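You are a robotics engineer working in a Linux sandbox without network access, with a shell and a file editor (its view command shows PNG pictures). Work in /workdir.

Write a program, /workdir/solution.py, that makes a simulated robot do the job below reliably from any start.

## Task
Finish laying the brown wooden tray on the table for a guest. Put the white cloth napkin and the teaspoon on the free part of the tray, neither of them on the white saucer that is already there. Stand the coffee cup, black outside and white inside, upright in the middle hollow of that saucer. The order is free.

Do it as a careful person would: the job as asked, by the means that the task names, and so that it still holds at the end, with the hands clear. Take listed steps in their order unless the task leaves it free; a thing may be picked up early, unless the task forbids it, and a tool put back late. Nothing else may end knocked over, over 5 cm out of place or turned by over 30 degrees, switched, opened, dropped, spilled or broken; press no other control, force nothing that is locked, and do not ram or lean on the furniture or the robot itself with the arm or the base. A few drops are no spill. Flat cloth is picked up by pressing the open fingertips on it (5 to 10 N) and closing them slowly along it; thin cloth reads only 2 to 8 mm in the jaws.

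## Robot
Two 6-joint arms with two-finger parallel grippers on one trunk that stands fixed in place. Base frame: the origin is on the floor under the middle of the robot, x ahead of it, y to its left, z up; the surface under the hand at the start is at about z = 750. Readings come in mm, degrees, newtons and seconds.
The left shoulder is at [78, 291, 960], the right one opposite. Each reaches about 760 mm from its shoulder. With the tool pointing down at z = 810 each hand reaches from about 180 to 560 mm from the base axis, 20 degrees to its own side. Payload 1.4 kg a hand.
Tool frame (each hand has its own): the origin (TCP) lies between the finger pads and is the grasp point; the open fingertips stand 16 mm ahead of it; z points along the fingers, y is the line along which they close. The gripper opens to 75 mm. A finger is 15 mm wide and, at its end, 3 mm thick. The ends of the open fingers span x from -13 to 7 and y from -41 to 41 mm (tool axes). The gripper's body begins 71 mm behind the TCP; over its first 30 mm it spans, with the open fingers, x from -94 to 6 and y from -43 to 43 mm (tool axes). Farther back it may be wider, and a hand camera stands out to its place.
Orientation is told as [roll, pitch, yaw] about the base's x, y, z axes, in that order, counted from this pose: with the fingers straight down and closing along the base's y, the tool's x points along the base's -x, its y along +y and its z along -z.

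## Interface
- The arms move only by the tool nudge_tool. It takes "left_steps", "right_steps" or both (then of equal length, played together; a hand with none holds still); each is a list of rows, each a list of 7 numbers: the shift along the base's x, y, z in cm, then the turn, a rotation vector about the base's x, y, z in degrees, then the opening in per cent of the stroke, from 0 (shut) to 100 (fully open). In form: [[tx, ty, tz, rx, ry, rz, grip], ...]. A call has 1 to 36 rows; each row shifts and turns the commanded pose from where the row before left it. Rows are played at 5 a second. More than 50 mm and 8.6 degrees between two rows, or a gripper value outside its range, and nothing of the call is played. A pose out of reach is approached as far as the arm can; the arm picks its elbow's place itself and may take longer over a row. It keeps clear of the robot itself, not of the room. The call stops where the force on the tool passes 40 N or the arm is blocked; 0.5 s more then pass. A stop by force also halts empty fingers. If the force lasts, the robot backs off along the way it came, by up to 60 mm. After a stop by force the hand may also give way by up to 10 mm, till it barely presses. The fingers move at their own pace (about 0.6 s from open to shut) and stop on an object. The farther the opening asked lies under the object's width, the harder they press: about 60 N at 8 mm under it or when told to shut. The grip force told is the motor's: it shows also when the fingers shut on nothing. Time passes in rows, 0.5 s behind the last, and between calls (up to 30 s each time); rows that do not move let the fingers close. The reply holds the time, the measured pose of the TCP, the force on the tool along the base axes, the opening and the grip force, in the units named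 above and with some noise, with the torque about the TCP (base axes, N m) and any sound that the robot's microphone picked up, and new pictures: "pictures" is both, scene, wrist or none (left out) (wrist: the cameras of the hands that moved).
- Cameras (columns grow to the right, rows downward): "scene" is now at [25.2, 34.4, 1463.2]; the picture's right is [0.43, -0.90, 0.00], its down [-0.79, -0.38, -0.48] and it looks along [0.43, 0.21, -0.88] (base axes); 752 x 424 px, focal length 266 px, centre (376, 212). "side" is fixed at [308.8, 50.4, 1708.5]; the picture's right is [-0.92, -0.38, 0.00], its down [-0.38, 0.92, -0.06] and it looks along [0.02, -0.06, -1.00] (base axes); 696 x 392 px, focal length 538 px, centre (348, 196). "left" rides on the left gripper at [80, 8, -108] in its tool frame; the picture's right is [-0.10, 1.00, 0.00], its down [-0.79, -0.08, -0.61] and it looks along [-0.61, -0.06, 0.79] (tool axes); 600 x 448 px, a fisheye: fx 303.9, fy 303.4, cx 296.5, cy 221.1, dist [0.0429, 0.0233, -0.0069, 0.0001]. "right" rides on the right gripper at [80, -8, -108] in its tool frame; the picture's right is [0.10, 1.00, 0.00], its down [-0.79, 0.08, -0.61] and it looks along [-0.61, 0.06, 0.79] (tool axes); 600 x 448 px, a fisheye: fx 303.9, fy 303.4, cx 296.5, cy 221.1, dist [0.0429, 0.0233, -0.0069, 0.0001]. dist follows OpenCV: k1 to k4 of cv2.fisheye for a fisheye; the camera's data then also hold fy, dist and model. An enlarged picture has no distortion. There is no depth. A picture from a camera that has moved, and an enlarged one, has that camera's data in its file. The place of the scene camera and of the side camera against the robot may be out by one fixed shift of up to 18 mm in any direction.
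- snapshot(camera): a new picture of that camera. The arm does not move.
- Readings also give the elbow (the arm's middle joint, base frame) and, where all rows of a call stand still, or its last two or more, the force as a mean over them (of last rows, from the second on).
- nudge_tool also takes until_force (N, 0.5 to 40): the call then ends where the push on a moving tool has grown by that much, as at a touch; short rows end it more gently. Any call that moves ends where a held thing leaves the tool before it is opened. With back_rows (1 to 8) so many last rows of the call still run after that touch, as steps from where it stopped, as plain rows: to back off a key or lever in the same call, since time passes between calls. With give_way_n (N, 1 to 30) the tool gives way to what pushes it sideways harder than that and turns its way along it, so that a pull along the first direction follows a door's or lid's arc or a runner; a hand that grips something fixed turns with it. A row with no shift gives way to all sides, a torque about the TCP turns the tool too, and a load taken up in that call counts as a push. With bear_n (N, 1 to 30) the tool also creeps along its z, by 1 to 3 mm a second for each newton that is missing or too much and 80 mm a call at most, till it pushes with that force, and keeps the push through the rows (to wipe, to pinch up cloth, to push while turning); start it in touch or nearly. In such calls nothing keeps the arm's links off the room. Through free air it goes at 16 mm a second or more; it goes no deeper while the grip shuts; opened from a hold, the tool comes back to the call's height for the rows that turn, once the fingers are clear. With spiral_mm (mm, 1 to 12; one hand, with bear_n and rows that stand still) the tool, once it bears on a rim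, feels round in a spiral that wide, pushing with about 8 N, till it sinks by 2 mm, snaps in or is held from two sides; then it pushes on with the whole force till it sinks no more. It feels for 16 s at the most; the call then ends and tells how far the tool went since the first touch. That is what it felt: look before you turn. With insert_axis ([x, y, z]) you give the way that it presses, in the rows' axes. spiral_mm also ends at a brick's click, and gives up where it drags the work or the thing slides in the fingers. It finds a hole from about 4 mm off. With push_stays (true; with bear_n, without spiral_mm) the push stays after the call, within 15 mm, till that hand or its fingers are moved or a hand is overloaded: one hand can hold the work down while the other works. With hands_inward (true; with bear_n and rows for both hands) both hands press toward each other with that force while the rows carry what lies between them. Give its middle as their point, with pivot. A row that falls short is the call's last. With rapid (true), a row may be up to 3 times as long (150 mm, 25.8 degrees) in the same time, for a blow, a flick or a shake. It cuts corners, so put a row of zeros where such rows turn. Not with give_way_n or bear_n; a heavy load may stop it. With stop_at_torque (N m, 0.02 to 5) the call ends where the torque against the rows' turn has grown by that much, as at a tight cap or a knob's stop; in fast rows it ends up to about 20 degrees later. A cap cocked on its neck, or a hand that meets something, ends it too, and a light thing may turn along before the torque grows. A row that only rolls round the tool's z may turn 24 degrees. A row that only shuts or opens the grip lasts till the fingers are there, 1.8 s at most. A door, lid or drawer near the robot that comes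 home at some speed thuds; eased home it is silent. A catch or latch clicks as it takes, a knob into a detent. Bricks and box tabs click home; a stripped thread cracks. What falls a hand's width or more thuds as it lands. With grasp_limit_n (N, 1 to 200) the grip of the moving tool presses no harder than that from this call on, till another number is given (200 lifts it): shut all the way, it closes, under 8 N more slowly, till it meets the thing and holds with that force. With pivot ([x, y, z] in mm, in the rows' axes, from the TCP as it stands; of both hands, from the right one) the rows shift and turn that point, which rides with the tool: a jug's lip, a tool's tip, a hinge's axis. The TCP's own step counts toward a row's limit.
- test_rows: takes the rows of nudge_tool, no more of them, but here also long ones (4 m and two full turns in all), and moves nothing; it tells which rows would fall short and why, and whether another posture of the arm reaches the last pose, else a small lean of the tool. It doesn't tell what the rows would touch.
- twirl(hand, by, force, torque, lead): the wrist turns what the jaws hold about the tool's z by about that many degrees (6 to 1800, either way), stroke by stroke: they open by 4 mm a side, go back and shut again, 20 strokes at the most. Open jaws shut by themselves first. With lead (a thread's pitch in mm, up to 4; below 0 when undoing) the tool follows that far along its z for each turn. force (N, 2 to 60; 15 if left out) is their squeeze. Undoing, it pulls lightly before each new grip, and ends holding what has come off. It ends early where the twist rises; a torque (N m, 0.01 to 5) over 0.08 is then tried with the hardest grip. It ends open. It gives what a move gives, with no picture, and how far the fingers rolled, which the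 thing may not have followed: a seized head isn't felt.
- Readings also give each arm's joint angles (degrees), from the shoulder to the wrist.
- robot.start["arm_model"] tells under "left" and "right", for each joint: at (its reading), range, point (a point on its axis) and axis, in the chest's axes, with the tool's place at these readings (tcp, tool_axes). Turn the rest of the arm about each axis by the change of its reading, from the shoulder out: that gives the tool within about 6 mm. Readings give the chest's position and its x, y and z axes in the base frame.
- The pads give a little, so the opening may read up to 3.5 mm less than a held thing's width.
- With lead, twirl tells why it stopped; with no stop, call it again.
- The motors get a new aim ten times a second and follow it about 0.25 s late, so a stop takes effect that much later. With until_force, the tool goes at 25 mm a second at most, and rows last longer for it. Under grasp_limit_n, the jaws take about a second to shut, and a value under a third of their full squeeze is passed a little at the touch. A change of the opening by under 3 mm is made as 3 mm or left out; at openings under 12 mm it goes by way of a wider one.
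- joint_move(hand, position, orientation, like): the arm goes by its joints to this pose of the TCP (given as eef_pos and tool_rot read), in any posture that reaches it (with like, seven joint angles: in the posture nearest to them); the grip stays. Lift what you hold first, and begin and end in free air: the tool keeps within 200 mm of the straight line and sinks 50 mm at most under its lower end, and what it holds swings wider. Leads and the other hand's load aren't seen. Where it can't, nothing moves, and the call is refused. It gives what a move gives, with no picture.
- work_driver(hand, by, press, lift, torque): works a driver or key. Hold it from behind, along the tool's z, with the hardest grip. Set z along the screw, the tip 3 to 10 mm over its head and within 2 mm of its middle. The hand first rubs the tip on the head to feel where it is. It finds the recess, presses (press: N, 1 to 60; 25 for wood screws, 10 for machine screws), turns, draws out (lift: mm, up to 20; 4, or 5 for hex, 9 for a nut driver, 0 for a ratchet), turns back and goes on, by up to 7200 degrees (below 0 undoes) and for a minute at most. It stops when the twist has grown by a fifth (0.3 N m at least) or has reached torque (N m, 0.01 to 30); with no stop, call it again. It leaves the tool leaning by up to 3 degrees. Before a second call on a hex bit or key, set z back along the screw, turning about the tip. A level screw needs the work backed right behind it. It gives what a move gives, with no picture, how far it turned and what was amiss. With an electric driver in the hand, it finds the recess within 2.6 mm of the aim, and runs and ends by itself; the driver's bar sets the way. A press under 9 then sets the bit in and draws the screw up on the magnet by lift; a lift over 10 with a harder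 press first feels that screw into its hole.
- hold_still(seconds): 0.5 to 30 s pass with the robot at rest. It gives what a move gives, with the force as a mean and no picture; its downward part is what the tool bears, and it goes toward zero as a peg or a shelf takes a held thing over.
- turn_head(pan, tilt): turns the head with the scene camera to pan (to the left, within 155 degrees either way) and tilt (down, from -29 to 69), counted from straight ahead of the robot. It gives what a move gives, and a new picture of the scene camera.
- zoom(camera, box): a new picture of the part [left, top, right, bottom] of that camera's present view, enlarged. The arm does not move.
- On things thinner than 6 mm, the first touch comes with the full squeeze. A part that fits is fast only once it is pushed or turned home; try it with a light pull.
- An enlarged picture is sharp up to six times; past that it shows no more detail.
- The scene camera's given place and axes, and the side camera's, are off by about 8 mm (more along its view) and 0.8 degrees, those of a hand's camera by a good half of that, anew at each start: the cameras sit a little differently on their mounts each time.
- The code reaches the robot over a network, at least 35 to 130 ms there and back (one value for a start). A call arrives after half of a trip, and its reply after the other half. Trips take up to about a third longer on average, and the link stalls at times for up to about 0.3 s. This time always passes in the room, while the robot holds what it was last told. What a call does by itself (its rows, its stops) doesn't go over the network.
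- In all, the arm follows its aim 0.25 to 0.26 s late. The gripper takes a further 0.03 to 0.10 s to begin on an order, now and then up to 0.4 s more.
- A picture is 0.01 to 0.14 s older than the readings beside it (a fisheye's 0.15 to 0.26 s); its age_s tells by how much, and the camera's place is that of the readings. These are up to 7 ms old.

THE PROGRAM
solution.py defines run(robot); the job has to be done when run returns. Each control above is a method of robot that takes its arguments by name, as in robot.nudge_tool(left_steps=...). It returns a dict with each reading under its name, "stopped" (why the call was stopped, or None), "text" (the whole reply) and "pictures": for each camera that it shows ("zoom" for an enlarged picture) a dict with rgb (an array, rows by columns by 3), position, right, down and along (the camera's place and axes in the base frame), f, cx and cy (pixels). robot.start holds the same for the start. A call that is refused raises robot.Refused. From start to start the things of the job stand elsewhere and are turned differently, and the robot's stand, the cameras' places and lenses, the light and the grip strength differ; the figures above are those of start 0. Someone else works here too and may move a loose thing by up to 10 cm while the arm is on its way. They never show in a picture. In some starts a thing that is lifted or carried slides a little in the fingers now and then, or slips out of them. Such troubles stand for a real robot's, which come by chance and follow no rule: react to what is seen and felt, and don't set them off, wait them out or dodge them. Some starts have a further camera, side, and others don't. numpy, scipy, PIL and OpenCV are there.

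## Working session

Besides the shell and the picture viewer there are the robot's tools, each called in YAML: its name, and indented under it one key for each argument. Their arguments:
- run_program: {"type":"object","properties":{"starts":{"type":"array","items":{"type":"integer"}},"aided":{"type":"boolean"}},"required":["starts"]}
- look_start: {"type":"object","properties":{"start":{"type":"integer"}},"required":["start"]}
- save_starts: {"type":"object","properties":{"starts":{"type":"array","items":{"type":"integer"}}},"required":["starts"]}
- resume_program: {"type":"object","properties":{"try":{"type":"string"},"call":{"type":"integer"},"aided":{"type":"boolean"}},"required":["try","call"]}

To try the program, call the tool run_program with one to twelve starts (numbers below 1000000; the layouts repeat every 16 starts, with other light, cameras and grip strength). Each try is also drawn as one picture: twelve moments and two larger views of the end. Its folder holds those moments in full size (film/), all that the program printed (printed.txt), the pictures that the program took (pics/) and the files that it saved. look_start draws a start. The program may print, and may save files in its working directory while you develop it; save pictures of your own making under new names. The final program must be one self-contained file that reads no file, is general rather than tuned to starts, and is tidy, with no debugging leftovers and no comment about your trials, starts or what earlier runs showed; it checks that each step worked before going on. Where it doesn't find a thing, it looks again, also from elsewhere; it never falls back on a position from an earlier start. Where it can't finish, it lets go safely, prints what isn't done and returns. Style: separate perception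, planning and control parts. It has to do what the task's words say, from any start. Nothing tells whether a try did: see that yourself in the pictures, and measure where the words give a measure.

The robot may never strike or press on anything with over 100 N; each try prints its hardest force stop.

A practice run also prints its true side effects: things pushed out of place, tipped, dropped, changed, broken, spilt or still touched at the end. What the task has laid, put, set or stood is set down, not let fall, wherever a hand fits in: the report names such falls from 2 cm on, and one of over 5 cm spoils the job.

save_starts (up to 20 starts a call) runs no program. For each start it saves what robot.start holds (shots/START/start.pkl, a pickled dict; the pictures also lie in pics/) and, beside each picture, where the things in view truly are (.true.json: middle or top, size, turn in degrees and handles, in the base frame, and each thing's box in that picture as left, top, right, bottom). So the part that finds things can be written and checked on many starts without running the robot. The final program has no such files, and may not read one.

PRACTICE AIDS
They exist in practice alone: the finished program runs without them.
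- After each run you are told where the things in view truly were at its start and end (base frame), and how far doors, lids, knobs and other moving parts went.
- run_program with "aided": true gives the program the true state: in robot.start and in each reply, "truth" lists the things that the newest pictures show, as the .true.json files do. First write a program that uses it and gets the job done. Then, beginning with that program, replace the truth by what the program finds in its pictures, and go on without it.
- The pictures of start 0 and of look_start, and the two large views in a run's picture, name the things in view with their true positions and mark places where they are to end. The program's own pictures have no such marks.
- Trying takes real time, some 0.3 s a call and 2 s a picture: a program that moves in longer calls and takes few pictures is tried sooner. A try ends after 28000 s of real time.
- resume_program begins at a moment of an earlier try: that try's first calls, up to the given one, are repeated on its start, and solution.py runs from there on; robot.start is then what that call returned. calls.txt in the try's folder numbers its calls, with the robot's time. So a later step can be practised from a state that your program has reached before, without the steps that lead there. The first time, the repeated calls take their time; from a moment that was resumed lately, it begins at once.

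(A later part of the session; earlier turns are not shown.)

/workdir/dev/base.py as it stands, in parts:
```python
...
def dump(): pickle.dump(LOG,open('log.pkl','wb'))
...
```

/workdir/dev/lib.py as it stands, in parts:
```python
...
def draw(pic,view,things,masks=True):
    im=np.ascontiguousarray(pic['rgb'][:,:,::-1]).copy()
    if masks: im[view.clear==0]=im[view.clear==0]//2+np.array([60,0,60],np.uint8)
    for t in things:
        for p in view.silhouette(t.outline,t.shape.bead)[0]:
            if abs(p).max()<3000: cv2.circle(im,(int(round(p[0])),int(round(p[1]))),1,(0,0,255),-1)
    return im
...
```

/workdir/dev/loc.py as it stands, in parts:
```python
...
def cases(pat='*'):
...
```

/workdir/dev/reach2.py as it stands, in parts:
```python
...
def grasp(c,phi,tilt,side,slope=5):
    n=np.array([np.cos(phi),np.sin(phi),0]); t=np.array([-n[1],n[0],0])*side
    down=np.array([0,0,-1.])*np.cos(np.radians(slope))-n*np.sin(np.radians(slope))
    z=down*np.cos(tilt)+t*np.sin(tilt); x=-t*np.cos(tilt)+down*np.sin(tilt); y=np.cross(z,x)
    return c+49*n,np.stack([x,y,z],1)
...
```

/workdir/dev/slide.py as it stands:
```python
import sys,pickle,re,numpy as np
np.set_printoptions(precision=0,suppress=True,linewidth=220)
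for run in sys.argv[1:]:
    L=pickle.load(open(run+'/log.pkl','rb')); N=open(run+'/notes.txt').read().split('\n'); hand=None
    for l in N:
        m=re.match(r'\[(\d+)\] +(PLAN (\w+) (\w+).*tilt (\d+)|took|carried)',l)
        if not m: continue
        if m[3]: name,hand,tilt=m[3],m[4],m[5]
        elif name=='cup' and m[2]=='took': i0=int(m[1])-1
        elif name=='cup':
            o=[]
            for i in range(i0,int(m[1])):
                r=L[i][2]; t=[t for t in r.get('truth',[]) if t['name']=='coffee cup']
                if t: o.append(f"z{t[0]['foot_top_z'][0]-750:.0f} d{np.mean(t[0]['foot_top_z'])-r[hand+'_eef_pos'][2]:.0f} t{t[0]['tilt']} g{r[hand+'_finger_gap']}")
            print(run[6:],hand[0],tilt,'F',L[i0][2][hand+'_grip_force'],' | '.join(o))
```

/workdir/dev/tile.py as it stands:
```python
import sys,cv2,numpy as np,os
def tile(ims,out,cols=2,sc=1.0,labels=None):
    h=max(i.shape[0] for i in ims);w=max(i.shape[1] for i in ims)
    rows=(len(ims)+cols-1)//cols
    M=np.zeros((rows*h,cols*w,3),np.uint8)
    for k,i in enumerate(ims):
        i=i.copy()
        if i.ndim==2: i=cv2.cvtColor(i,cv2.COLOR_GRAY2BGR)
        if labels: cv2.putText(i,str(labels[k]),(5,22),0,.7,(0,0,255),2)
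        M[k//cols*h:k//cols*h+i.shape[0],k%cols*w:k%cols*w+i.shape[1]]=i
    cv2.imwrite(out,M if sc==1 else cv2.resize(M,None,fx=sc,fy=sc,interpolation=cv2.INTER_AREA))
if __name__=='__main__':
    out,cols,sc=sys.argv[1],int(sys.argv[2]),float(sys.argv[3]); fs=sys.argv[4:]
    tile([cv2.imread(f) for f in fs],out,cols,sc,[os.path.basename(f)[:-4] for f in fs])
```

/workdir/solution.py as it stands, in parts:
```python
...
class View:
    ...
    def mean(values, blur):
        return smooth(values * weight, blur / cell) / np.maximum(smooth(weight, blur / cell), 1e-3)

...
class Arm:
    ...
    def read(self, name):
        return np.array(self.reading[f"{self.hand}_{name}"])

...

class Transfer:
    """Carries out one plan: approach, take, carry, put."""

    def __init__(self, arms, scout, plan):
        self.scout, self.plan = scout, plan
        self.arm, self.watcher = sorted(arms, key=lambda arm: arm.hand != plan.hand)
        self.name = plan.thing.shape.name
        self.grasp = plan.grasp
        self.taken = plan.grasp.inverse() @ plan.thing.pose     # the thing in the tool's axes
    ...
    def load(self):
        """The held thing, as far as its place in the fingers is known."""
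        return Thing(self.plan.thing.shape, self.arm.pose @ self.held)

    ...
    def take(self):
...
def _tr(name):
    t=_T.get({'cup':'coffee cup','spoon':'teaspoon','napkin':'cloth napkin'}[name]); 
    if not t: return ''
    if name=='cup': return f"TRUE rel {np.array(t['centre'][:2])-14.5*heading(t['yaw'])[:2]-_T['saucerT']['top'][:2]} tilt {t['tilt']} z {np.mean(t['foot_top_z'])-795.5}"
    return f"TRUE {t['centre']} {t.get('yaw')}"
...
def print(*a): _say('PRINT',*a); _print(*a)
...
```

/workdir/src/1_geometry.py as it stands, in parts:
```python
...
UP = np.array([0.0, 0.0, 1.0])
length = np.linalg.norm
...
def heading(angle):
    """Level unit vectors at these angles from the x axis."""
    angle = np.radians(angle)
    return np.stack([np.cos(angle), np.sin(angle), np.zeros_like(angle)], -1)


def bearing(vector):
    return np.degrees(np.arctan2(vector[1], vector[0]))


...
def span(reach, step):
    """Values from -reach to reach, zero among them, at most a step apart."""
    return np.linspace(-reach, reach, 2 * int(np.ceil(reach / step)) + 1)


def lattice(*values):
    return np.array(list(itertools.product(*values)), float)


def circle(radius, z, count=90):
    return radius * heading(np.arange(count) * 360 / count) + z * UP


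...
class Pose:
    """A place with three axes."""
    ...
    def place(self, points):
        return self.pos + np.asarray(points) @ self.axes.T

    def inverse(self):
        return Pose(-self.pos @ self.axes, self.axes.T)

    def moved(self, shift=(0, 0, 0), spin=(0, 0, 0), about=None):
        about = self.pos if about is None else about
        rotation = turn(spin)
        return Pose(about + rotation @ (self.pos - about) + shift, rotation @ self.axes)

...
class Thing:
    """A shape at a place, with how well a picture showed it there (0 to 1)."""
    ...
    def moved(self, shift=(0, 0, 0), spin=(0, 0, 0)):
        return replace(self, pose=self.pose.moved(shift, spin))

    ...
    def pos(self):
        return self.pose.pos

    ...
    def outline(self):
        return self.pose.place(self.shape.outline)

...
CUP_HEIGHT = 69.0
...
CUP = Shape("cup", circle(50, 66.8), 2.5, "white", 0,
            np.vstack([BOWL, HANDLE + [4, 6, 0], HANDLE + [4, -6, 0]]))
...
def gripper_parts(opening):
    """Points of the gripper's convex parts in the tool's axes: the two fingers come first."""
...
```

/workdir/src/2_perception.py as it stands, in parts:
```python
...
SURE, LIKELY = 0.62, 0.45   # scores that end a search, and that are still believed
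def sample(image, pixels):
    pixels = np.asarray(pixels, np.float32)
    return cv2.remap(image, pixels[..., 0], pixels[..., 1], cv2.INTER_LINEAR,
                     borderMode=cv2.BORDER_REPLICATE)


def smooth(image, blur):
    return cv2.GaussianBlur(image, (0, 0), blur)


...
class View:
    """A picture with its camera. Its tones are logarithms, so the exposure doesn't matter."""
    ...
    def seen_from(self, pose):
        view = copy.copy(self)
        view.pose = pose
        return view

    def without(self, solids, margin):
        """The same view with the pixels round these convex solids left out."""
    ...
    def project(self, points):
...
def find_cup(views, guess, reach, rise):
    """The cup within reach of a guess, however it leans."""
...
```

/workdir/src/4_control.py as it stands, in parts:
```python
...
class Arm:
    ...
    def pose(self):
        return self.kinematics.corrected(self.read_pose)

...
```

```bash
cd /workdir && awk '/PLAN cup/{f=1} f' runs/024_start1161/notes.txt | cut -c1-260; python3 dev/slide.py runs/024_start1161
```

```text
[85] PLAN cup left cost 68 open 42 tilt 42/43 route 25 z 852
[87]   locate left True [-15.1 -24.9  -8.9] [-1.8 -2.1  0.7]
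[88]   reach [-0.2 -2.4 -1.2] [-0.   0.   0.1] lead [ 2.3  0.9 11.6  1.   0.1  0.2]
[89]   hand finds cup [-2.4 -2.  -5.8] tilt 1.9 sc 0.96
[91]   reach [-0.7  0.4 -0.9] [-0.1 -0.2 -0. ] lead [ 3.7 -3.8 26.   0.8 -1.8 -0.2]
[91]  approached, shift (array([-2.4, -2. , -0. ]), array([-0., -0.,  0.]))
[97]   descend False [-2.3 -0.4 -2.9] [ 0.  -0.8 -0.2] lead [ 3.  -2.   9.9  0.4 -0.3  0.2] F [-5.5  1.3  0.1]
[99]  took gap 7.4 F 51.7
[101]   reach [ 0.8 -2.6 -2.4] [ 0.4 -0.8  0.5] lead [13.   2.1 34.2  0.5 -5.   0.3]
[102]   own cam [1.1 3.6 1.7] tilt 1.0 sc 0.93
[102]   slide: depth 23.2 droop -1.7 foot 30.0 tilt 1.0 gap 7.0 TRUE rel [ 32.3 308.6] tilt 2 z 28.0
[104]   own cam [-1.5  0.4  0.2] tilt 0.9 sc 0.87
[104]   slide: depth 23.3 droop -1.9 foot 32.1 tilt 0.9 gap 7.0 TRUE rel [ 31.3 208.7] tilt 2 z 26.0
[106]   own cam [-5.7 23.1 -0.6] tilt 7.0 sc 0.29
[106]   slide: depth 23.3 droop -2.0 foot 43.5 tilt 1.5 gap 4.8 TRUE rel [ 28.1 103.4] tilt 1 z 16.0
[114]   reach [-1.1 -0.3 -2.4] [-0.  -0.3  0.1] lead [12.1 -7.7 46.1 -3.3 -5.1 -0.1]
[114]  carried gap 4.5
[116]   locate right True [-15.3 -30.8  10.9] [-0.1  0.9  4.9]
[118]   track rel [-8.9  4.8 24.5] tilt 4.0 sc 0.81/0.17 guess [ 6.8 -3.2 28.6] TRUE rel [72.2 93.5] tilt 3 z -0.5
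[125]   descend True [ 2.4  0.1 17.6] [-0.2  0.9  0. ] lead [ 5.5  2.  -0.7  0.7 -1.2  0.4] F [-5.9  0.3  2.9]
[127]  let go; goal [603.9 -52.5 761. ]
[127] PRINT The cup: the saucer isn't where it was. Looking again.
[154] SURVEY tray [547.7 -86.7 750. ] yaw 46 tilt 0.0 sc 0.66 | saucer [ 541.9 -142.7  754. ] yaw 0 tilt 0.0 sc 0.60 | cup [645.  267.3 750. ] yaw 100 tilt 1.3 sc 0.99 | spoon [455.6 -78.1 754. ] yaw 49 tilt 0.0 sc 0.91 | napkin [ 474.7 -192.1  754. ] yaw 31 t
[154] PLAN cup left cost 69 open 42 tilt 42/43 route 29 z 851
[156]   locate left True [-10.  -17.3   2.7] [-2.8  0.4  3. ]
[158]   reach [ 1.  -0.1 -0.5] [ 0.   0.3 -0.2] lead [-3.8  0.6 -2.5  0.7  0.9 -0.1]
[159]   hand finds cup [-4.4 -5.1  7.1] tilt 9.8 sc 0.27
[159] PRINT The cup: the hand doesn't see it where the head did. Looking again.
[192] SURVEY tray [548.  -86.7 750. ] yaw 46 tilt 0.0 sc 0.66 | saucer [ 541.9 -142.7  754. ] yaw 0 tilt 0.0 sc 0.60 | cup [590.2 214.9 750. ] yaw 108 tilt 0.9 sc 0.60 | spoon [455.6 -78.1 754. ] yaw 49 tilt 0.0 sc 0.91 | napkin [ 475.  -192.3  754. ] yaw 32 t
[192] PLAN cup left cost 64 open 42 tilt 44/43 route 27 z 853
[194]   locate left True [ -8.5 -23.1 -12.5] [ 0.2  3.1 -1.6]
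[196]   reach [ 0.4 -0.6 -3.4] [ 0.  -0.2  0.1] lead [ 0.2  1.2 16.7  0.5 -1.5 -0.4]
[197]   hand finds cup [ 1.  -0.8 -2.3] tilt 1.3 sc 0.97
[201]   reach [0.3 0.1 0.2] [ 0.1  0.1 -0.1] lead [-1.6  0.7 -0.4 -0.1  0.3 -0.3]
[201]  approached, shift (array([ 1. , -0.8,  0. ]), array([0., 0., 0.]))
[205]   descend False [-1.5  0.2  0.6] [-0.1 -0.4  0.3] lead [-1.4  0.6 -1.7  0.2  0.3 -0.2] F [0.9 0.2 1.1]
[207]  took gap 6.4 F 51.9
[209]   reach [2.1 3.  0.3] [-1.2  0.1 -0.4] lead [ 9.3 -4.8 36.7 -1.7 -4.2 -0.6]
[210]   own cam [-31.   21.7  -6.1] tilt 10.3 sc 0.41
[210]   slide: depth 20.7 droop 0.0 foot 30.6 tilt 1.6 gap 6.4 TRUE rel [ 56.5 362.9] tilt 2 z 27.0
[212]   own cam [-9.4  6.9 -1.1] tilt 8.9 sc 0.41
[212]   slide: depth 20.7 droop 0.0 foot 35.9 tilt 2.2 gap 3.8 TRUE rel [ 38.1 253.9] tilt 8 z 8.0
[214]   own cam [-17.5   6.6  -6.3] tilt 8.7 sc 0.38
[214]   slide: depth 20.7 droop 0.0 foot 38.1 tilt 1.2 gap 3.8 TRUE rel [ 19.7 117.7] tilt 10 z 6.0
[217]   reach [3.2 1.  2.9] [ 0.   0.7 -0.4] lead [ -2.3 -18.8  12.5  -3.3  -0.7  -1.8]
[217]  carried gap 3.8
[219]   locate right True [-15.4 -30.7  12.5] [0.  0.7 5. ]
[221]   track rel [-6.5 47.6 33.9] tilt 11.4 sc 0.88/0.04 guess [ 8.7 12.6 33.8] TRUE rel [35.7 95.2] tilt 12 z -1.5
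[226]   descend True [ 7.5 -2.  22.8] [0.8 2.4 0.3] lead [-4.8  4.2 -9.4  1.4  1.8  0.7] F [-4.2 -2.2  2. ]
[227] PRINT The cup: the hand's way leads out of its reach. Looking again.
[267]   hand sees [-8.1 12.   0. ] 0.0 sc 0.36
[267]   hand sees [-8.3  5.8  0. ] 0.0 sc 0.37
[267]   hand sees [-10.   10.2   0. ] 0.0 sc 0.15
[277] SURVEY tray [543.8 -83.9 750. ] yaw 46 tilt 0.0 sc 0.64 | cup [603.8 202.1 750. ] yaw 100 tilt 1.1 sc 0.88 | spoon [455.4 -79.  754. ] yaw 48 tilt 0.0 sc 0.90 | napkin [574.1  12.7 754. ] yaw 45 tilt 0.0 sc 0.56 []
[277] PRINT Not done: the saucer can't be found.
[277] PRINT Not done: the cup isn't in its place.
[277] PRINT Not done: the spoon isn't in its place.
[277] PRINT Not done: the napkin isn't in its place.
[277] cpu 52
24_start1161 l 42 F 51.7 z0 d-24 t0 g7.4 | z1 d-30 t6 g7.0 | z37 d-28 t2 g7.0 | z37 d-28 t2 g7.0 | z35 d-31 t2 g7.0 | z35 d-31 t2 g7.0 | z25 d-51 t1 g4.8 | z25 d-51 t1 g4.8 | z19 d-54 t1 g4.5 | z19 d-54 t2 g4.5 | z1 d-54 t4 g4.5 | z0 d-55 t4 g4.5 | z0 d-55 t4 g4.5 | z1 d-56 t3 g4.5 | z2 d-56 t3 g4.5 | z5 d-56 t3 g4.5
24_start1161 l 44 F 51.9 z0 d-35 t0 g6.4 | z1 d-36 t3 g6.4 | z35 d-40 t2 g6.4 | z35 d-40 t2 g6.4 | z9 d-65 t8 g3.8 | z9 d-65 t8 g3.8 | z5 d-68 t10 g3.8 | z5 d-67 t10 g3.8 | z-3 d-69 t13 g3.8 | z-1 d-68 t12 g3.8 | z-1 d-68 t12 g3.8
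```

```bash
cd /workdir; cat dev/replay.py; grep -h -A1 "own cam" runs/01[789]*/notes.txt runs/020*/notes.txt | grep -v '^--' | paste - - | sed -E 's/ +/ /g' | awk '{print}' | sed -E 's/.*own cam (\[[^]]*\]) tilt ([0-9.]+) sc ([0-9.]+).*depth ([0-9.-]+) droop ([0-9.-]+).*gap ([0-9.]+).* z ([0-9.-]+)/\3 d\4 dr\5 g\6 z\7/' | sort -n | awk '{printf "%s | ", $0} NR%5==0{print ""}'; python3 dev/slide.py runs/020* | cut -c1-200
```

```text
# replay.py RUN... : replays a logged run with its own program, and saves each locate's inputs to dev/cases/RUN.pkl
import sys,pickle,os
import numpy as np
class Refused(Exception): pass
class Fake:
    def __init__(s,L): s.L=L; s.i=0; s.start=L[0][2]; s.Refused=Refused
    def __getattr__(s,n):
        def f(**k):
            s.i+=1
            assert s.L[s.i][0]==n,(s.i,n,s.L[s.i][0])
            return s.L[s.i][2]
        return f
os.makedirs('dev/cases',exist_ok=True)
for run in sys.argv[1:]:
    src=open(run+'/solution.py').read().split('# ---------------- development wrapper')[0]
    import types; M=types.ModuleType('m'); sys.modules['m']=M; g=M.__dict__; exec(src,g)
    L=pickle.load(open(run+'/log.pkl','rb')); R=Fake(L); cases=[]; maps={}
    old=g['Arm'].locate
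    P=lambda p:(p.pos,p.axes)
    def locate(s,scout,solids=()):
        before=(s.shift,s.twist)
        r=old(s,scout,solids)
        maps['fine']=scout.grain.maps[1]; maps['seen']=scout.grain.seen
        cases.append(dict(i=R.i,hand=s.hand,pic=s.reading['pictures'][s.hand],read=P(s.read_pose),before=before,after=(s.shift,s.twist),ok=r,mount=P(s.mount),gap=s.gap,solids=list(solids),
            scene={n:(P(t.pose),t.shape.outline) for n,t in scout.scene.items()}))
        return r
    g['Arm'].locate=locate
    try: g['run'](R)
    except Exception as e: print(run,'diverged',repr(e)[:100])
    pickle.dump((maps,cases),open('dev/cases/'+os.path.basename(run)+'.pkl','wb')); print(run,len(cases),R.i,len(L))
0.30 d20.7 dr0.0 g7.2 z30.0 | 0.30 d20.7 dr0.0 g7.6 z29.5 | 0.36 d20.7 dr0.0 g6.9 z29.5 | 0.36 d20.7 dr0.0 g7.2 z27.5 | 0.36 d22.1 dr0.0 g6.4 z42.5 | 
0.38 d22.1 dr0.0 g6.0 z38.0 | 0.38 d22.1 dr0.0 g6.3 z36.5 | 0.40 d22.1 dr0.0 g6.0 z39.5 | 0.41 d20.7 dr0.0 g6.9 z26.5 | 0.43 d20.7 dr0.0 g7.2 z23.0 | 
0.43 d22.1 dr0.0 g6.4 z45.5 | 0.43 d25.6 dr-2.6 g7.1 z30.0 | 0.44 d20.7 dr0.0 g7.6 z31.5 | 0.45 d22.1 dr0.0 g6.4 z31.5 | 0.47 d22.1 dr0.0 g6.0 z28.5 | 
0.49 d20.7 dr0.0 g7.6 z43.0 | 0.50 d20.7 dr0.0 g6.9 z38.0 | 0.53 d14.2 dr4.9 g5.8 z44.0 | 0.53 d24.0 dr-2.4 g5.9 z48.0 | 0.59 d20.7 dr0.0 g6.8 z30.0 | 
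0.60 d20.3 dr0.5 g6.8 z43.0 | 0.60 d20.7 dr0.0 g7.0 z29.0 | 0.60 d20.7 dr0.0 g7.2 z31.5 | 0.61 d20.7 dr0.0 g7.0 z30.5 | 0.62 d24.5 dr-1.6 g6.5 z38.5 | 
0.63 d23.9 dr-0.1 g7.0 z34.5 | 0.64 d14.8 dr3.5 g7.0 z32.0 | 0.64 d19.8 dr-0.3 g7.2 z34.0 | 0.64 d21.7 dr-0.7 g8.5 z30.5 | 0.65 d14.2 dr5.5 g6.3 z33.0 | 
0.65 d15.4 dr4.2 g6.4 z31.0 | 0.65 d15.7 dr3.5 g6.4 z42.5 | 0.66 d16.4 dr1.4 g6.4 z47.5 | 0.66 d26.2 dr-2.9 g6.5 z36.5 | 0.67 d18.3 dr1.0 g7.0 z34.5 | 
0.68 d25.6 dr-2.6 g7.1 z29.0 | 0.69 d14.2 dr4.8 g7.0 z33.5 | 0.70 d20.3 dr0.9 g6.8 z32.5 | 0.74 d22.4 dr-0.6 g7.6 z28.0 | 0.76 d17.9 dr2.4 g8.0 z31.5 | 
0.76 d22.3 dr-0.4 g7.6 z37.0 | 0.76 d22.4 dr-0.4 g7.6 z35.0 | 0.79 d21.7 dr-0.1 g6.1 z26.5 | 0.84 d23.1 dr0.1 g6.2 z27.5 | 0.85 d21.9 dr-1.8 g8.5 z29.0 | 
0.86 d23.4 dr-1.7 g8.0 z27.5 | 0.87 d23.8 dr-2.3 g7.7 z28.5 | 0.87 d24.0 dr-2.5 g7.7 z36.5 | 0.87 d24.1 dr-1.0 g6.5 z34.5 | 0.88 d17.7 dr1.8 g8.0 z30.5 | 
0.88 d23.5 dr-0.8 g7.0 z31.0 | 0.89 d20.8 dr0.4 g6.0 z39.0 | 0.89 d25.2 dr-2.0 g6.5 z35.5 | 0.91 d22.7 dr0.5 g6.2 z38.5 | 0.91 d24.0 dr-2.3 g5.9 z37.5 | 
0.93 d23.7 dr-1.0 g7.0 z37.5 | 0.95 d20.3 dr2.6 g7.4 z34.0 | 0.95 d21.5 dr-0.7 g7.0 z34.0 | 0.96 d21.5 dr-0.9 g7.0 z25.0 | 0.96 d23.7 dr-0.3 g7.0 z26.5 | 
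0.97 d20.2 dr2.4 g7.4 z24.0 | 0.98 d23.5 dr-0.5 g6.5 z27.0 | 0.98 d24.5 dr-2.5 g5.9 z37.5 | 1.00 d20.5 dr1.8 g7.4 z29.0 | 1.00 d21.6 dr-1.0 g7.0 z23.0 | 
1.00 d23.7 dr-0.8 g7.4 z24.5 | 1.00 d25.1 dr-1.9 g6.5 z29.5 | 20_start18 l 43 F 51.0 z0 d-23 t0 g7.2 | z23 d-24 t1 g7.0 | z33 d-26 t1 g7.0 | z39 d-26 t1 g7.0 | z39 d-26 t1 g7.0 | z40 d-27 t1 g7.0 | z40 d-27 t1 g7.0 | z45 d-28 t4 g7.0 | z38 d-27 t3 g7.0
20_start19 r 35 F 52.3 z0 d-32 t0 g7.0 | z-7 d-36 t6 g7.0 | z29 d-36 t3 g7.0 | z44 d-36 t1 g7.0 | z41 d-36 t1 g7.0 | z41 d-36 t1 g7.0 | z47 d-33 t1 g7.0 | z47 d-33 t1 g7.0 | z49 d-32 t2 g7.0 | z51 d-3
20_start20 l 43 F 55.9 z0 d-24 t0 g7.6 | z-5 d-27 t5 g7.6 | z29 d-28 t3 g7.6 | z40 d-28 t2 g7.6 | z40 d-28 t2 g7.6 | z38 d-27 t2 g7.6 | z38 d-27 t2 g7.6 | z49 d-27 t4 g7.6 | z49 d-27 t4 g7.6 | z34 d-2
20_start21 l 35 F 55.5 z0 d-23 t0 g7.1 | z-5 d-27 t5 g7.1 | z38 d-26 t2 g7.1 | z38 d-26 t2 g7.1 | z40 d-25 t1 g7.1 | z40 d-25 t1 g7.1 | z44 d-25 t6 g6.8 | z35 d-26 t5 g6.8
20_start22 l 50 F 55.9 z-1 d-21 t1 g8.5 | z-2 d-25 t4 g8.5 | z27 d-26 t3 g8.5 | z38 d-24 t2 g8.5 | z38 d-24 t2 g8.5 | z40 d-22 t2 g8.5 | z40 d-22 t2 g8.5 | z55 d-22 t4 g8.5 | z43 d-22 t3 g8.5 | z35 d-
20_start23 l 43 F 51.9 z-1 d-34 t1 g7.4 | z0 d-35 t4 g7.2 | z30 d-38 t3 g7.2 | z30 d-39 t3 g7.2 | z34 d-40 t3 g7.2 | z34 d-40 t3 g7.2 | z35 d-42 t6 g7.2 | z35 d-42 t6 g7.2 | z24 d-43 t6 g7.2
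20_start24 l 43 F 59.5 z-1 d-15 t1 g7.2 | z0 d-16 t4 g7.2 | z42 d-17 t0 g7.2 | z42 d-18 t0 g7.2 | z44 d-18 t1 g7.2 | z44 d-18 t1 g7.2 | z53 d-19 t3 g7.2 | z45 d-18 t2 g7.2 | z41 d-18 t1 g7.2
20_start28 l 43 F 51.7 z-1 d-26 t1 g7.0 | z2 d-26 t4 g7.0 | z45 d-28 t0 g7.0 | z45 d-28 t0 g7.0 | z42 d-29 t1 g7.0 | z42 d-29 t1 g7.0 | z40 d-30 t3 g7.0 | z41 d-30 t3 g7.0 | z51 d-31 t4 g7.0 | z50 d-3
20_start32 l 25 F 60.2 z-2 d-20 t2 g6.5 | z9 d-22 t5 g6.5 | z34 d-22 t3 g6.5 | z34 d-22 t3 g6.5 | z44 d-21 t1 g6.5 | z44 d-21 t1 g6.5 | z47 d-20 t1 g6.5 | z47 d-20 t1 g6.5 | z37 d-21 t1 g6.5
20_start33 r 50 F 50.7 z-1 d-25 t1 g8.4 | z-1 d-29 t4 g8.0 | z15 d-31 t4 g8.0 | z27 d-31 t4 g8.0 | z41 d-29 t4 g8.0 | z37 d-29 t3 g8.0 | z37 d-29 t3 g8.0 | z41 d-26 t2 g8.0 | z41 d-26 t2 g8.0 | z45 d-
20_start45 l 35 F 51.6 z-1 d-14 t1 g6.5 | z12 d-16 t4 g6.5 | z35 d-17 t1 g6.3 | z48 d-16 t1 g6.3 | z46 d-16 t1 g6.3 | z46 d-16 t1 g6.3 | z42 d-13 t1 g6.3 | z42 d-13 t1 g6.3 | z46 d-15 t6 g5.8 | z46 d-
20_start46 r 43 F 54.0 z0 d-19 t0 g7.8 | z-6 d-25 t5 g7.7 | z37 d-23 t2 g7.7 | z37 d-23 t2 g7.7 | z47 d-18 t1 g7.7 | z47 d-18 t1 g7.7 | z55 d-17 t6 g7.0 | z38 d-18 t4 g7.0
```

```bash
cd /workdir && cat > dev/replay2.py <<'EOF'
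# replay2.py RUN... : replays a logged run with its own program; saves each check_slide's inputs to dev/slides/RUN.pkl
import sys,pickle,os,types
import numpy as np
class Refused(Exception): pass
class Fake:
    def __init__(s,L): s.L=L; s.i=0; s.start=L[0][2]; s.Refused=Refused
    def __getattr__(s,n):
        def f(**k):
            s.i+=1
            assert s.L[s.i][0]==n,(s.i,n,s.L[s.i][0])
            return s.L[s.i][2]
        return f
os.makedirs('dev/slides',exist_ok=True)
for run in sys.argv[1:]:
    src=open(run+'/solution.py').read().split('# ---------------- development wrapper')[0]
    M=types.ModuleType('m'); sys.modules['m']=M; g=M.__dict__; exec(src,g)
    L=pickle.load(open(run+'/log.pkl','rb')); R=Fake(L); cases=[]
    T=g['Transfer']; old=T.check_slide; take=T.take
    P=lambda p:(p.pos,p.axes)
    def d(s):
        r=s.arm.reading; t=[t for t in r.get('truth',[]) if t['name']=='coffee cup']
        return (np.mean(t[0]['foot_top_z'])-r[s.arm.hand+'_eef_pos'][2],t[0]['tilt']) if t else (np.nan,np.nan)
    def tk(s):
        take(s); s._d0=d(s)[0]; s._g0=s.arm.gap
    def cs(s):
        try: old(s)
        finally: cases.append(dict(run=run[5:],i=R.i,pic=s.arm.reading['pictures'][s.arm.hand],tool=P(s.arm.pose),mount=P(s.arm.mount),taken=P(s.taken),gap=s.arm.gap,gap0=s._g0,slid=s._d0-d(s)[0],tilt=d(s)[1],lean=s.plan.grasp.tilt))
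    T.check_slide=cs; T.take=tk
    try: g['run'](R)
    except Exception as e: print(run,'diverged',repr(e)[:100])
    pickle.dump(cases,open('dev/slides/'+os.path.basename(run)+'.pkl','wb')); print(run,len(cases),R.i,len(L))
EOF
ls -d runs/018* runs/020* runs/024* | xargs -P2 -n1 python3 dev/replay2.py 2>&1 | grep -v "^The\|^Not"
```

```text
runs/018_start16 3 144 145
runs/018_start17 5 236 237
runs/018_start25 3 132 133
runs/018_start26 3 178 179
runs/018_start29 0 208 209
runs/018_start30 2 156 157
runs/018_start31 3 148 149
runs/018_start43 3 148 149
runs/020_start18 2 132 133
runs/020_start19 2 159 160
runs/020_start20 3 134 135
runs/020_start21 2 181 182
runs/020_start22 2 155 156
runs/020_start24 2 138 139
runs/020_start23 3 170 171
runs/020_start32 3 151 152
runs/020_start28 3 149 150
runs/020_start45 3 145 146
runs/020_start33 3 174 175
runs/020_start46 2 183 184
runs/024_start1161 6 276 277
```

```bash
cd /workdir; cat > dev/s1.py <<'EOF'
exec(open('/workdir/dev/lib.py').read())
cases=[c for f in sorted(glob.glob('dev/slides/*.pkl')) for c in pickle.load(open(f,'rb'))]
def setup(c):
    tool=Pose(*c['tool']); view=View(c['pic']).seen_from(tool@Pose(*c['mount']))
    view=view.without([tool.place(p) for p in gripper_parts(c['gap'])[:3]],6)
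    return tool,view,Thing(CUP,tool@Pose(*c['taken']))
if __name__=='__main__':
    ims=[];lab=[]
    for c in cases:
        tool,view,load=setup(c); seen=find_cup([view],load,24,8)
        if seen.score<SURE:
            im=draw(c['pic'],view,[seen],False)
            for p in view.project(load.outline): cv2.circle(im,(int(p[0]),int(p[1])),1,(0,255,0),-1)
            ims.append(im[:280,80:520]); lab.append(f"{c['run'][2:]} {seen.score:.2f} sl{c['slid']:.0f} L{c['lean']:.0f}")
    tile(ims,'dev/t.png',4,1,lab); print(len(cases),len(ims))
EOF
python3 dev/s1.py
```

```text
58 24
```

View /workdir/dev/t.png

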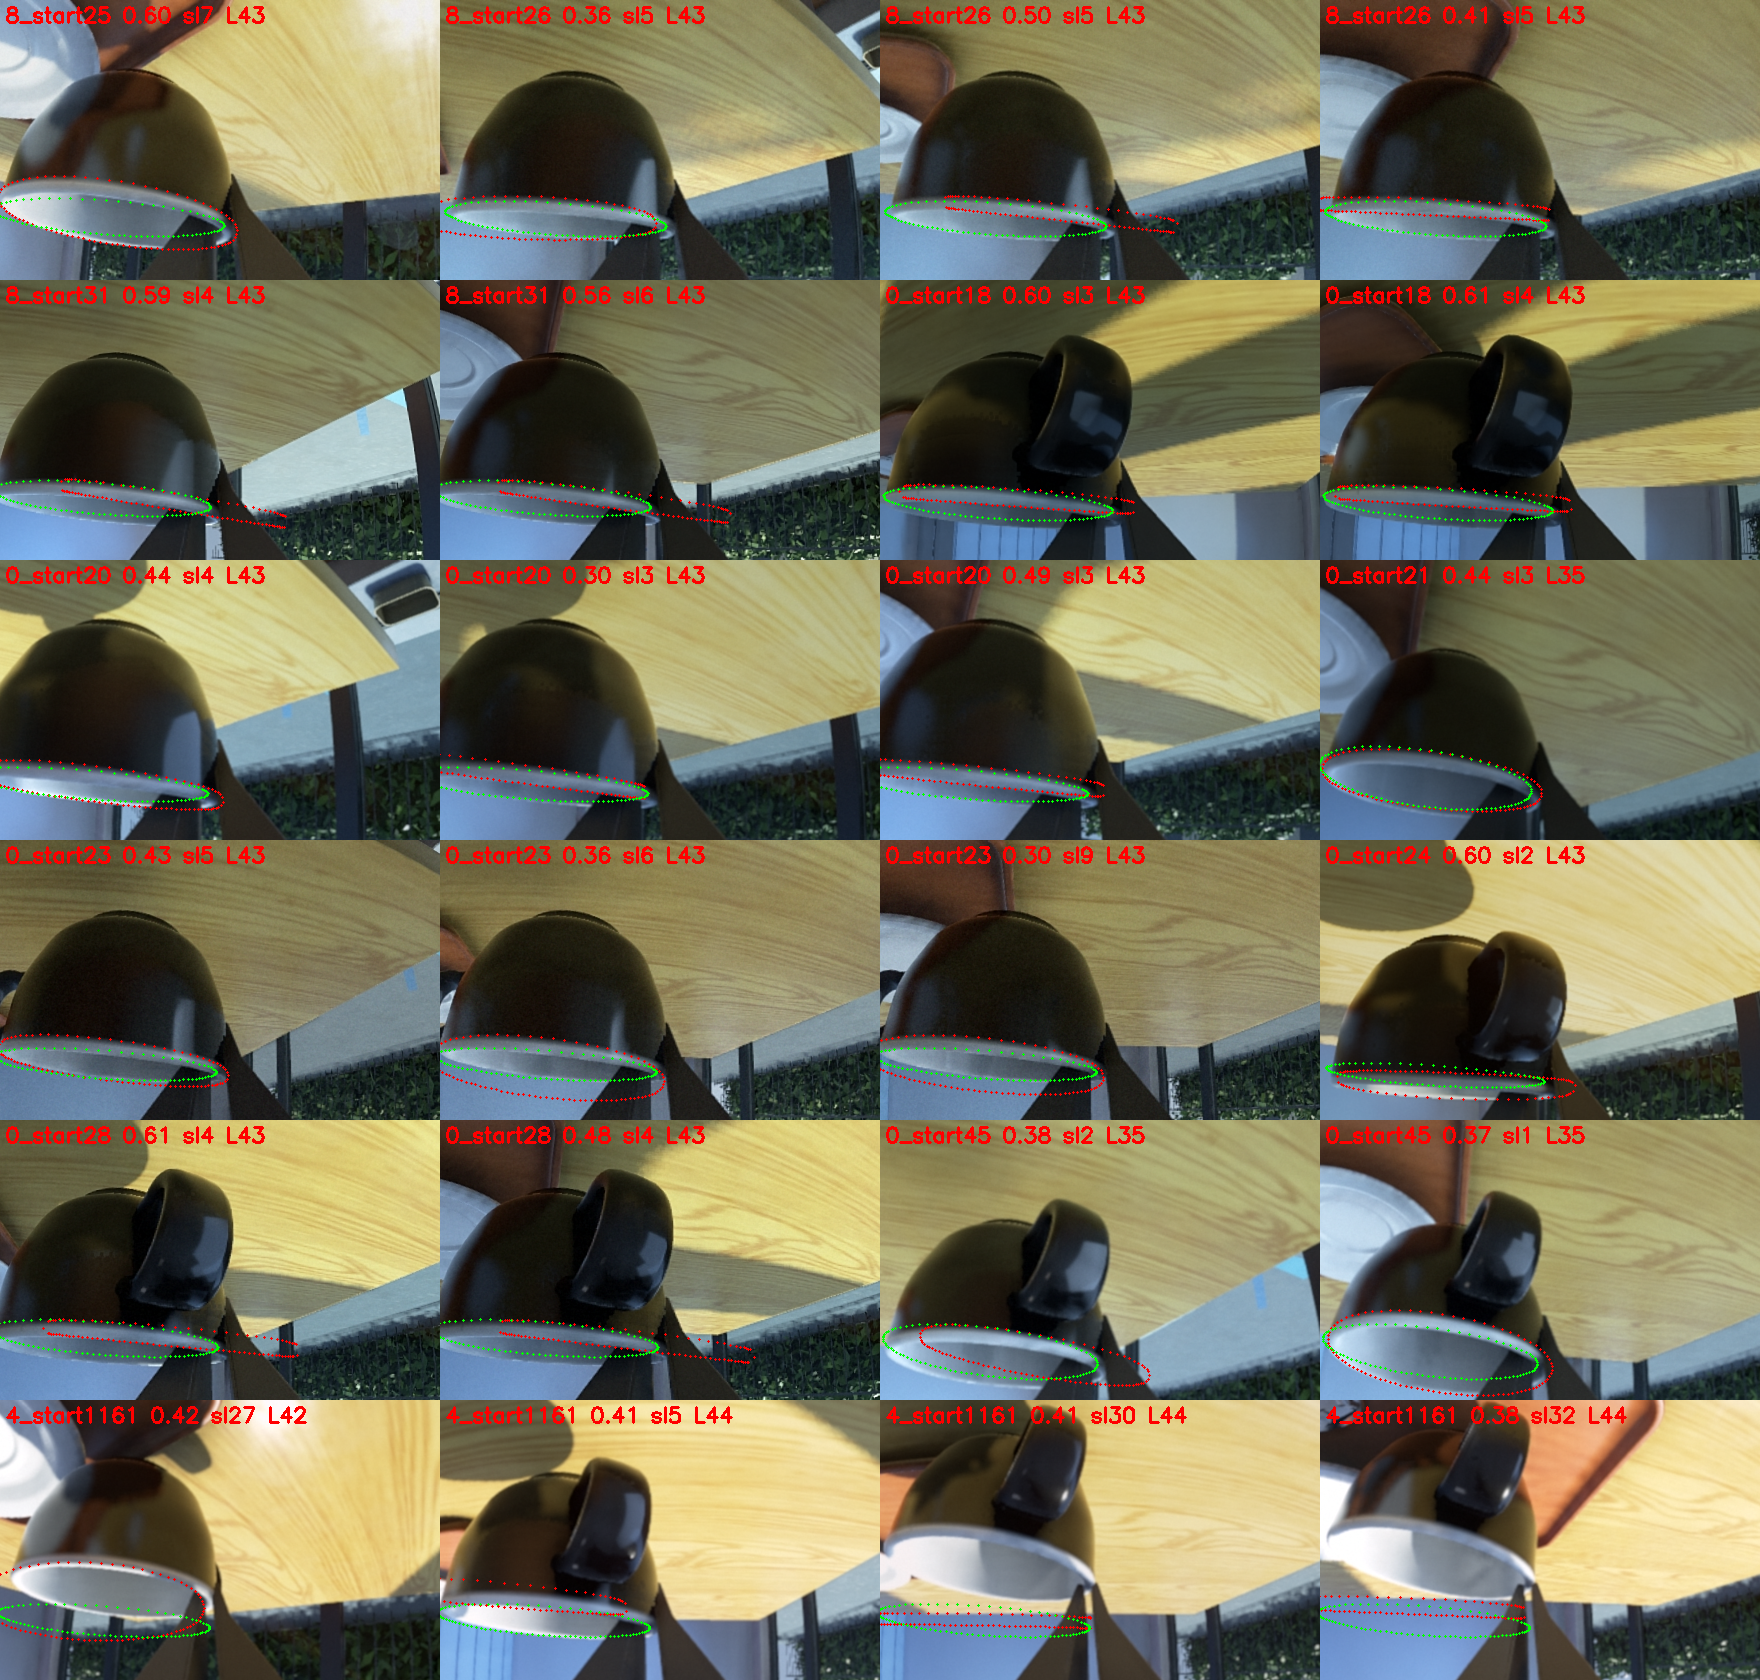

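```bash
cd /workdir && cat > dev/s2.py <<'EOF'
exec(open('/workdir/dev/s1.py').read().split("if __name__")[0])
def find_slid_cup(view, cup, pinch, tone):
    middle, axis = cup.outline.mean(0), cup.pose.axes[:, 2]
    hinge = np.cross(pinch - middle, axis)
    poses = [cup.pose.moved(-slide * axis, sag * hinge / length(hinge), pinch)
             for slide, sag in lattice(np.arange(-9, 36), np.arange(-6, 15, 2))]
    eye = cup.pose.inverse().place(view.pose.pos)
    arc = 52 * heading(bearing(eye) + span(55, 5))
    image=smooth(tone(view.tones),1.5)
    rim, wall = (sample(image, view.project(np.array([pose.place(arc + z * UP) for pose in poses])))
                 for z in (CUP_HEIGHT - 2.5, CUP_HEIGHT - 7))
    scores = np.tanh(rim - wall).mean(1)
    far=np.array([abs((p.pos-poses[scores.argmax()].pos)@axis)>7 for p in poses])
    return Thing(CUP, poses[scores.argmax()], scores.max()),scores[far].max()
for name,tone in dict(grey=lambda t:t['grey'],white=lambda t:t['white'],both=lambda t:t['grey']+t['pale']).items():
    o=[]
    for c in cases:
        tool,view,load=setup(c); seen,rival=find_slid_cup(view,load,tool.pos,tone)
        o.append((c['slid'],load.pos[2]-seen.pos[2],seen.score,rival,c['gap0']-c['gap']))
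    o=np.array(o); print(name,'min score',o[:,2].min().round(2),'min margin',(o[:,2]-o[:,3]).min().round(2),'max rival',o[:,3].max().round(2),'err',np.percentile(o[:,1]-o[:,0],[0,10,50,90,100]),'droop when not slid',np.percentile(o[o[:,0]<12,1],[0,50,100]),'gapdrop',o[o[:,0]<12,4].max().round(1)); print(o[o[:,0]>12].round(2).tolist())
EOF
python3 dev/s2.py
```

```text
grey min score 0.53 min margin 0.16 max rival 0.46 err [-15.1 -10.5  -6.8  -3.7   0.3] droop when not slid [-10.5  -4.    2.3] gapdrop 0.8
[[27.1, 11.99, 0.57, 0.36, 2.6], [29.6, 25.53, 0.68, 0.39, 2.6], [32.4, 25.65, 0.63, 0.46, 2.6]]
white min score 0.5 min margin 0.24 max rival 0.48 err [-14.1 -10.1  -6.4  -3.4   0.3] droop when not slid [-10.5  -3.8   2.4] gapdrop 0.8
[[27.1, 12.99, 0.68, 0.4, 2.6], [29.6, 25.09, 0.86, 0.48, 2.6], [32.4, 27.73, 0.69, 0.39, 2.6]]
both min score 0.58 min margin 0.27 max rival 0.52 err [-14.9 -10.5  -6.4  -3.5   0.3] droop when not slid [-10.5  -4.    2. ] gapdrop 0.8
[[27.1, 12.17, 0.74, 0.47, 2.6], [29.6, 25.09, 0.89, 0.39, 2.6], [32.4, 26.23, 0.75, 0.47, 2.6]]
```

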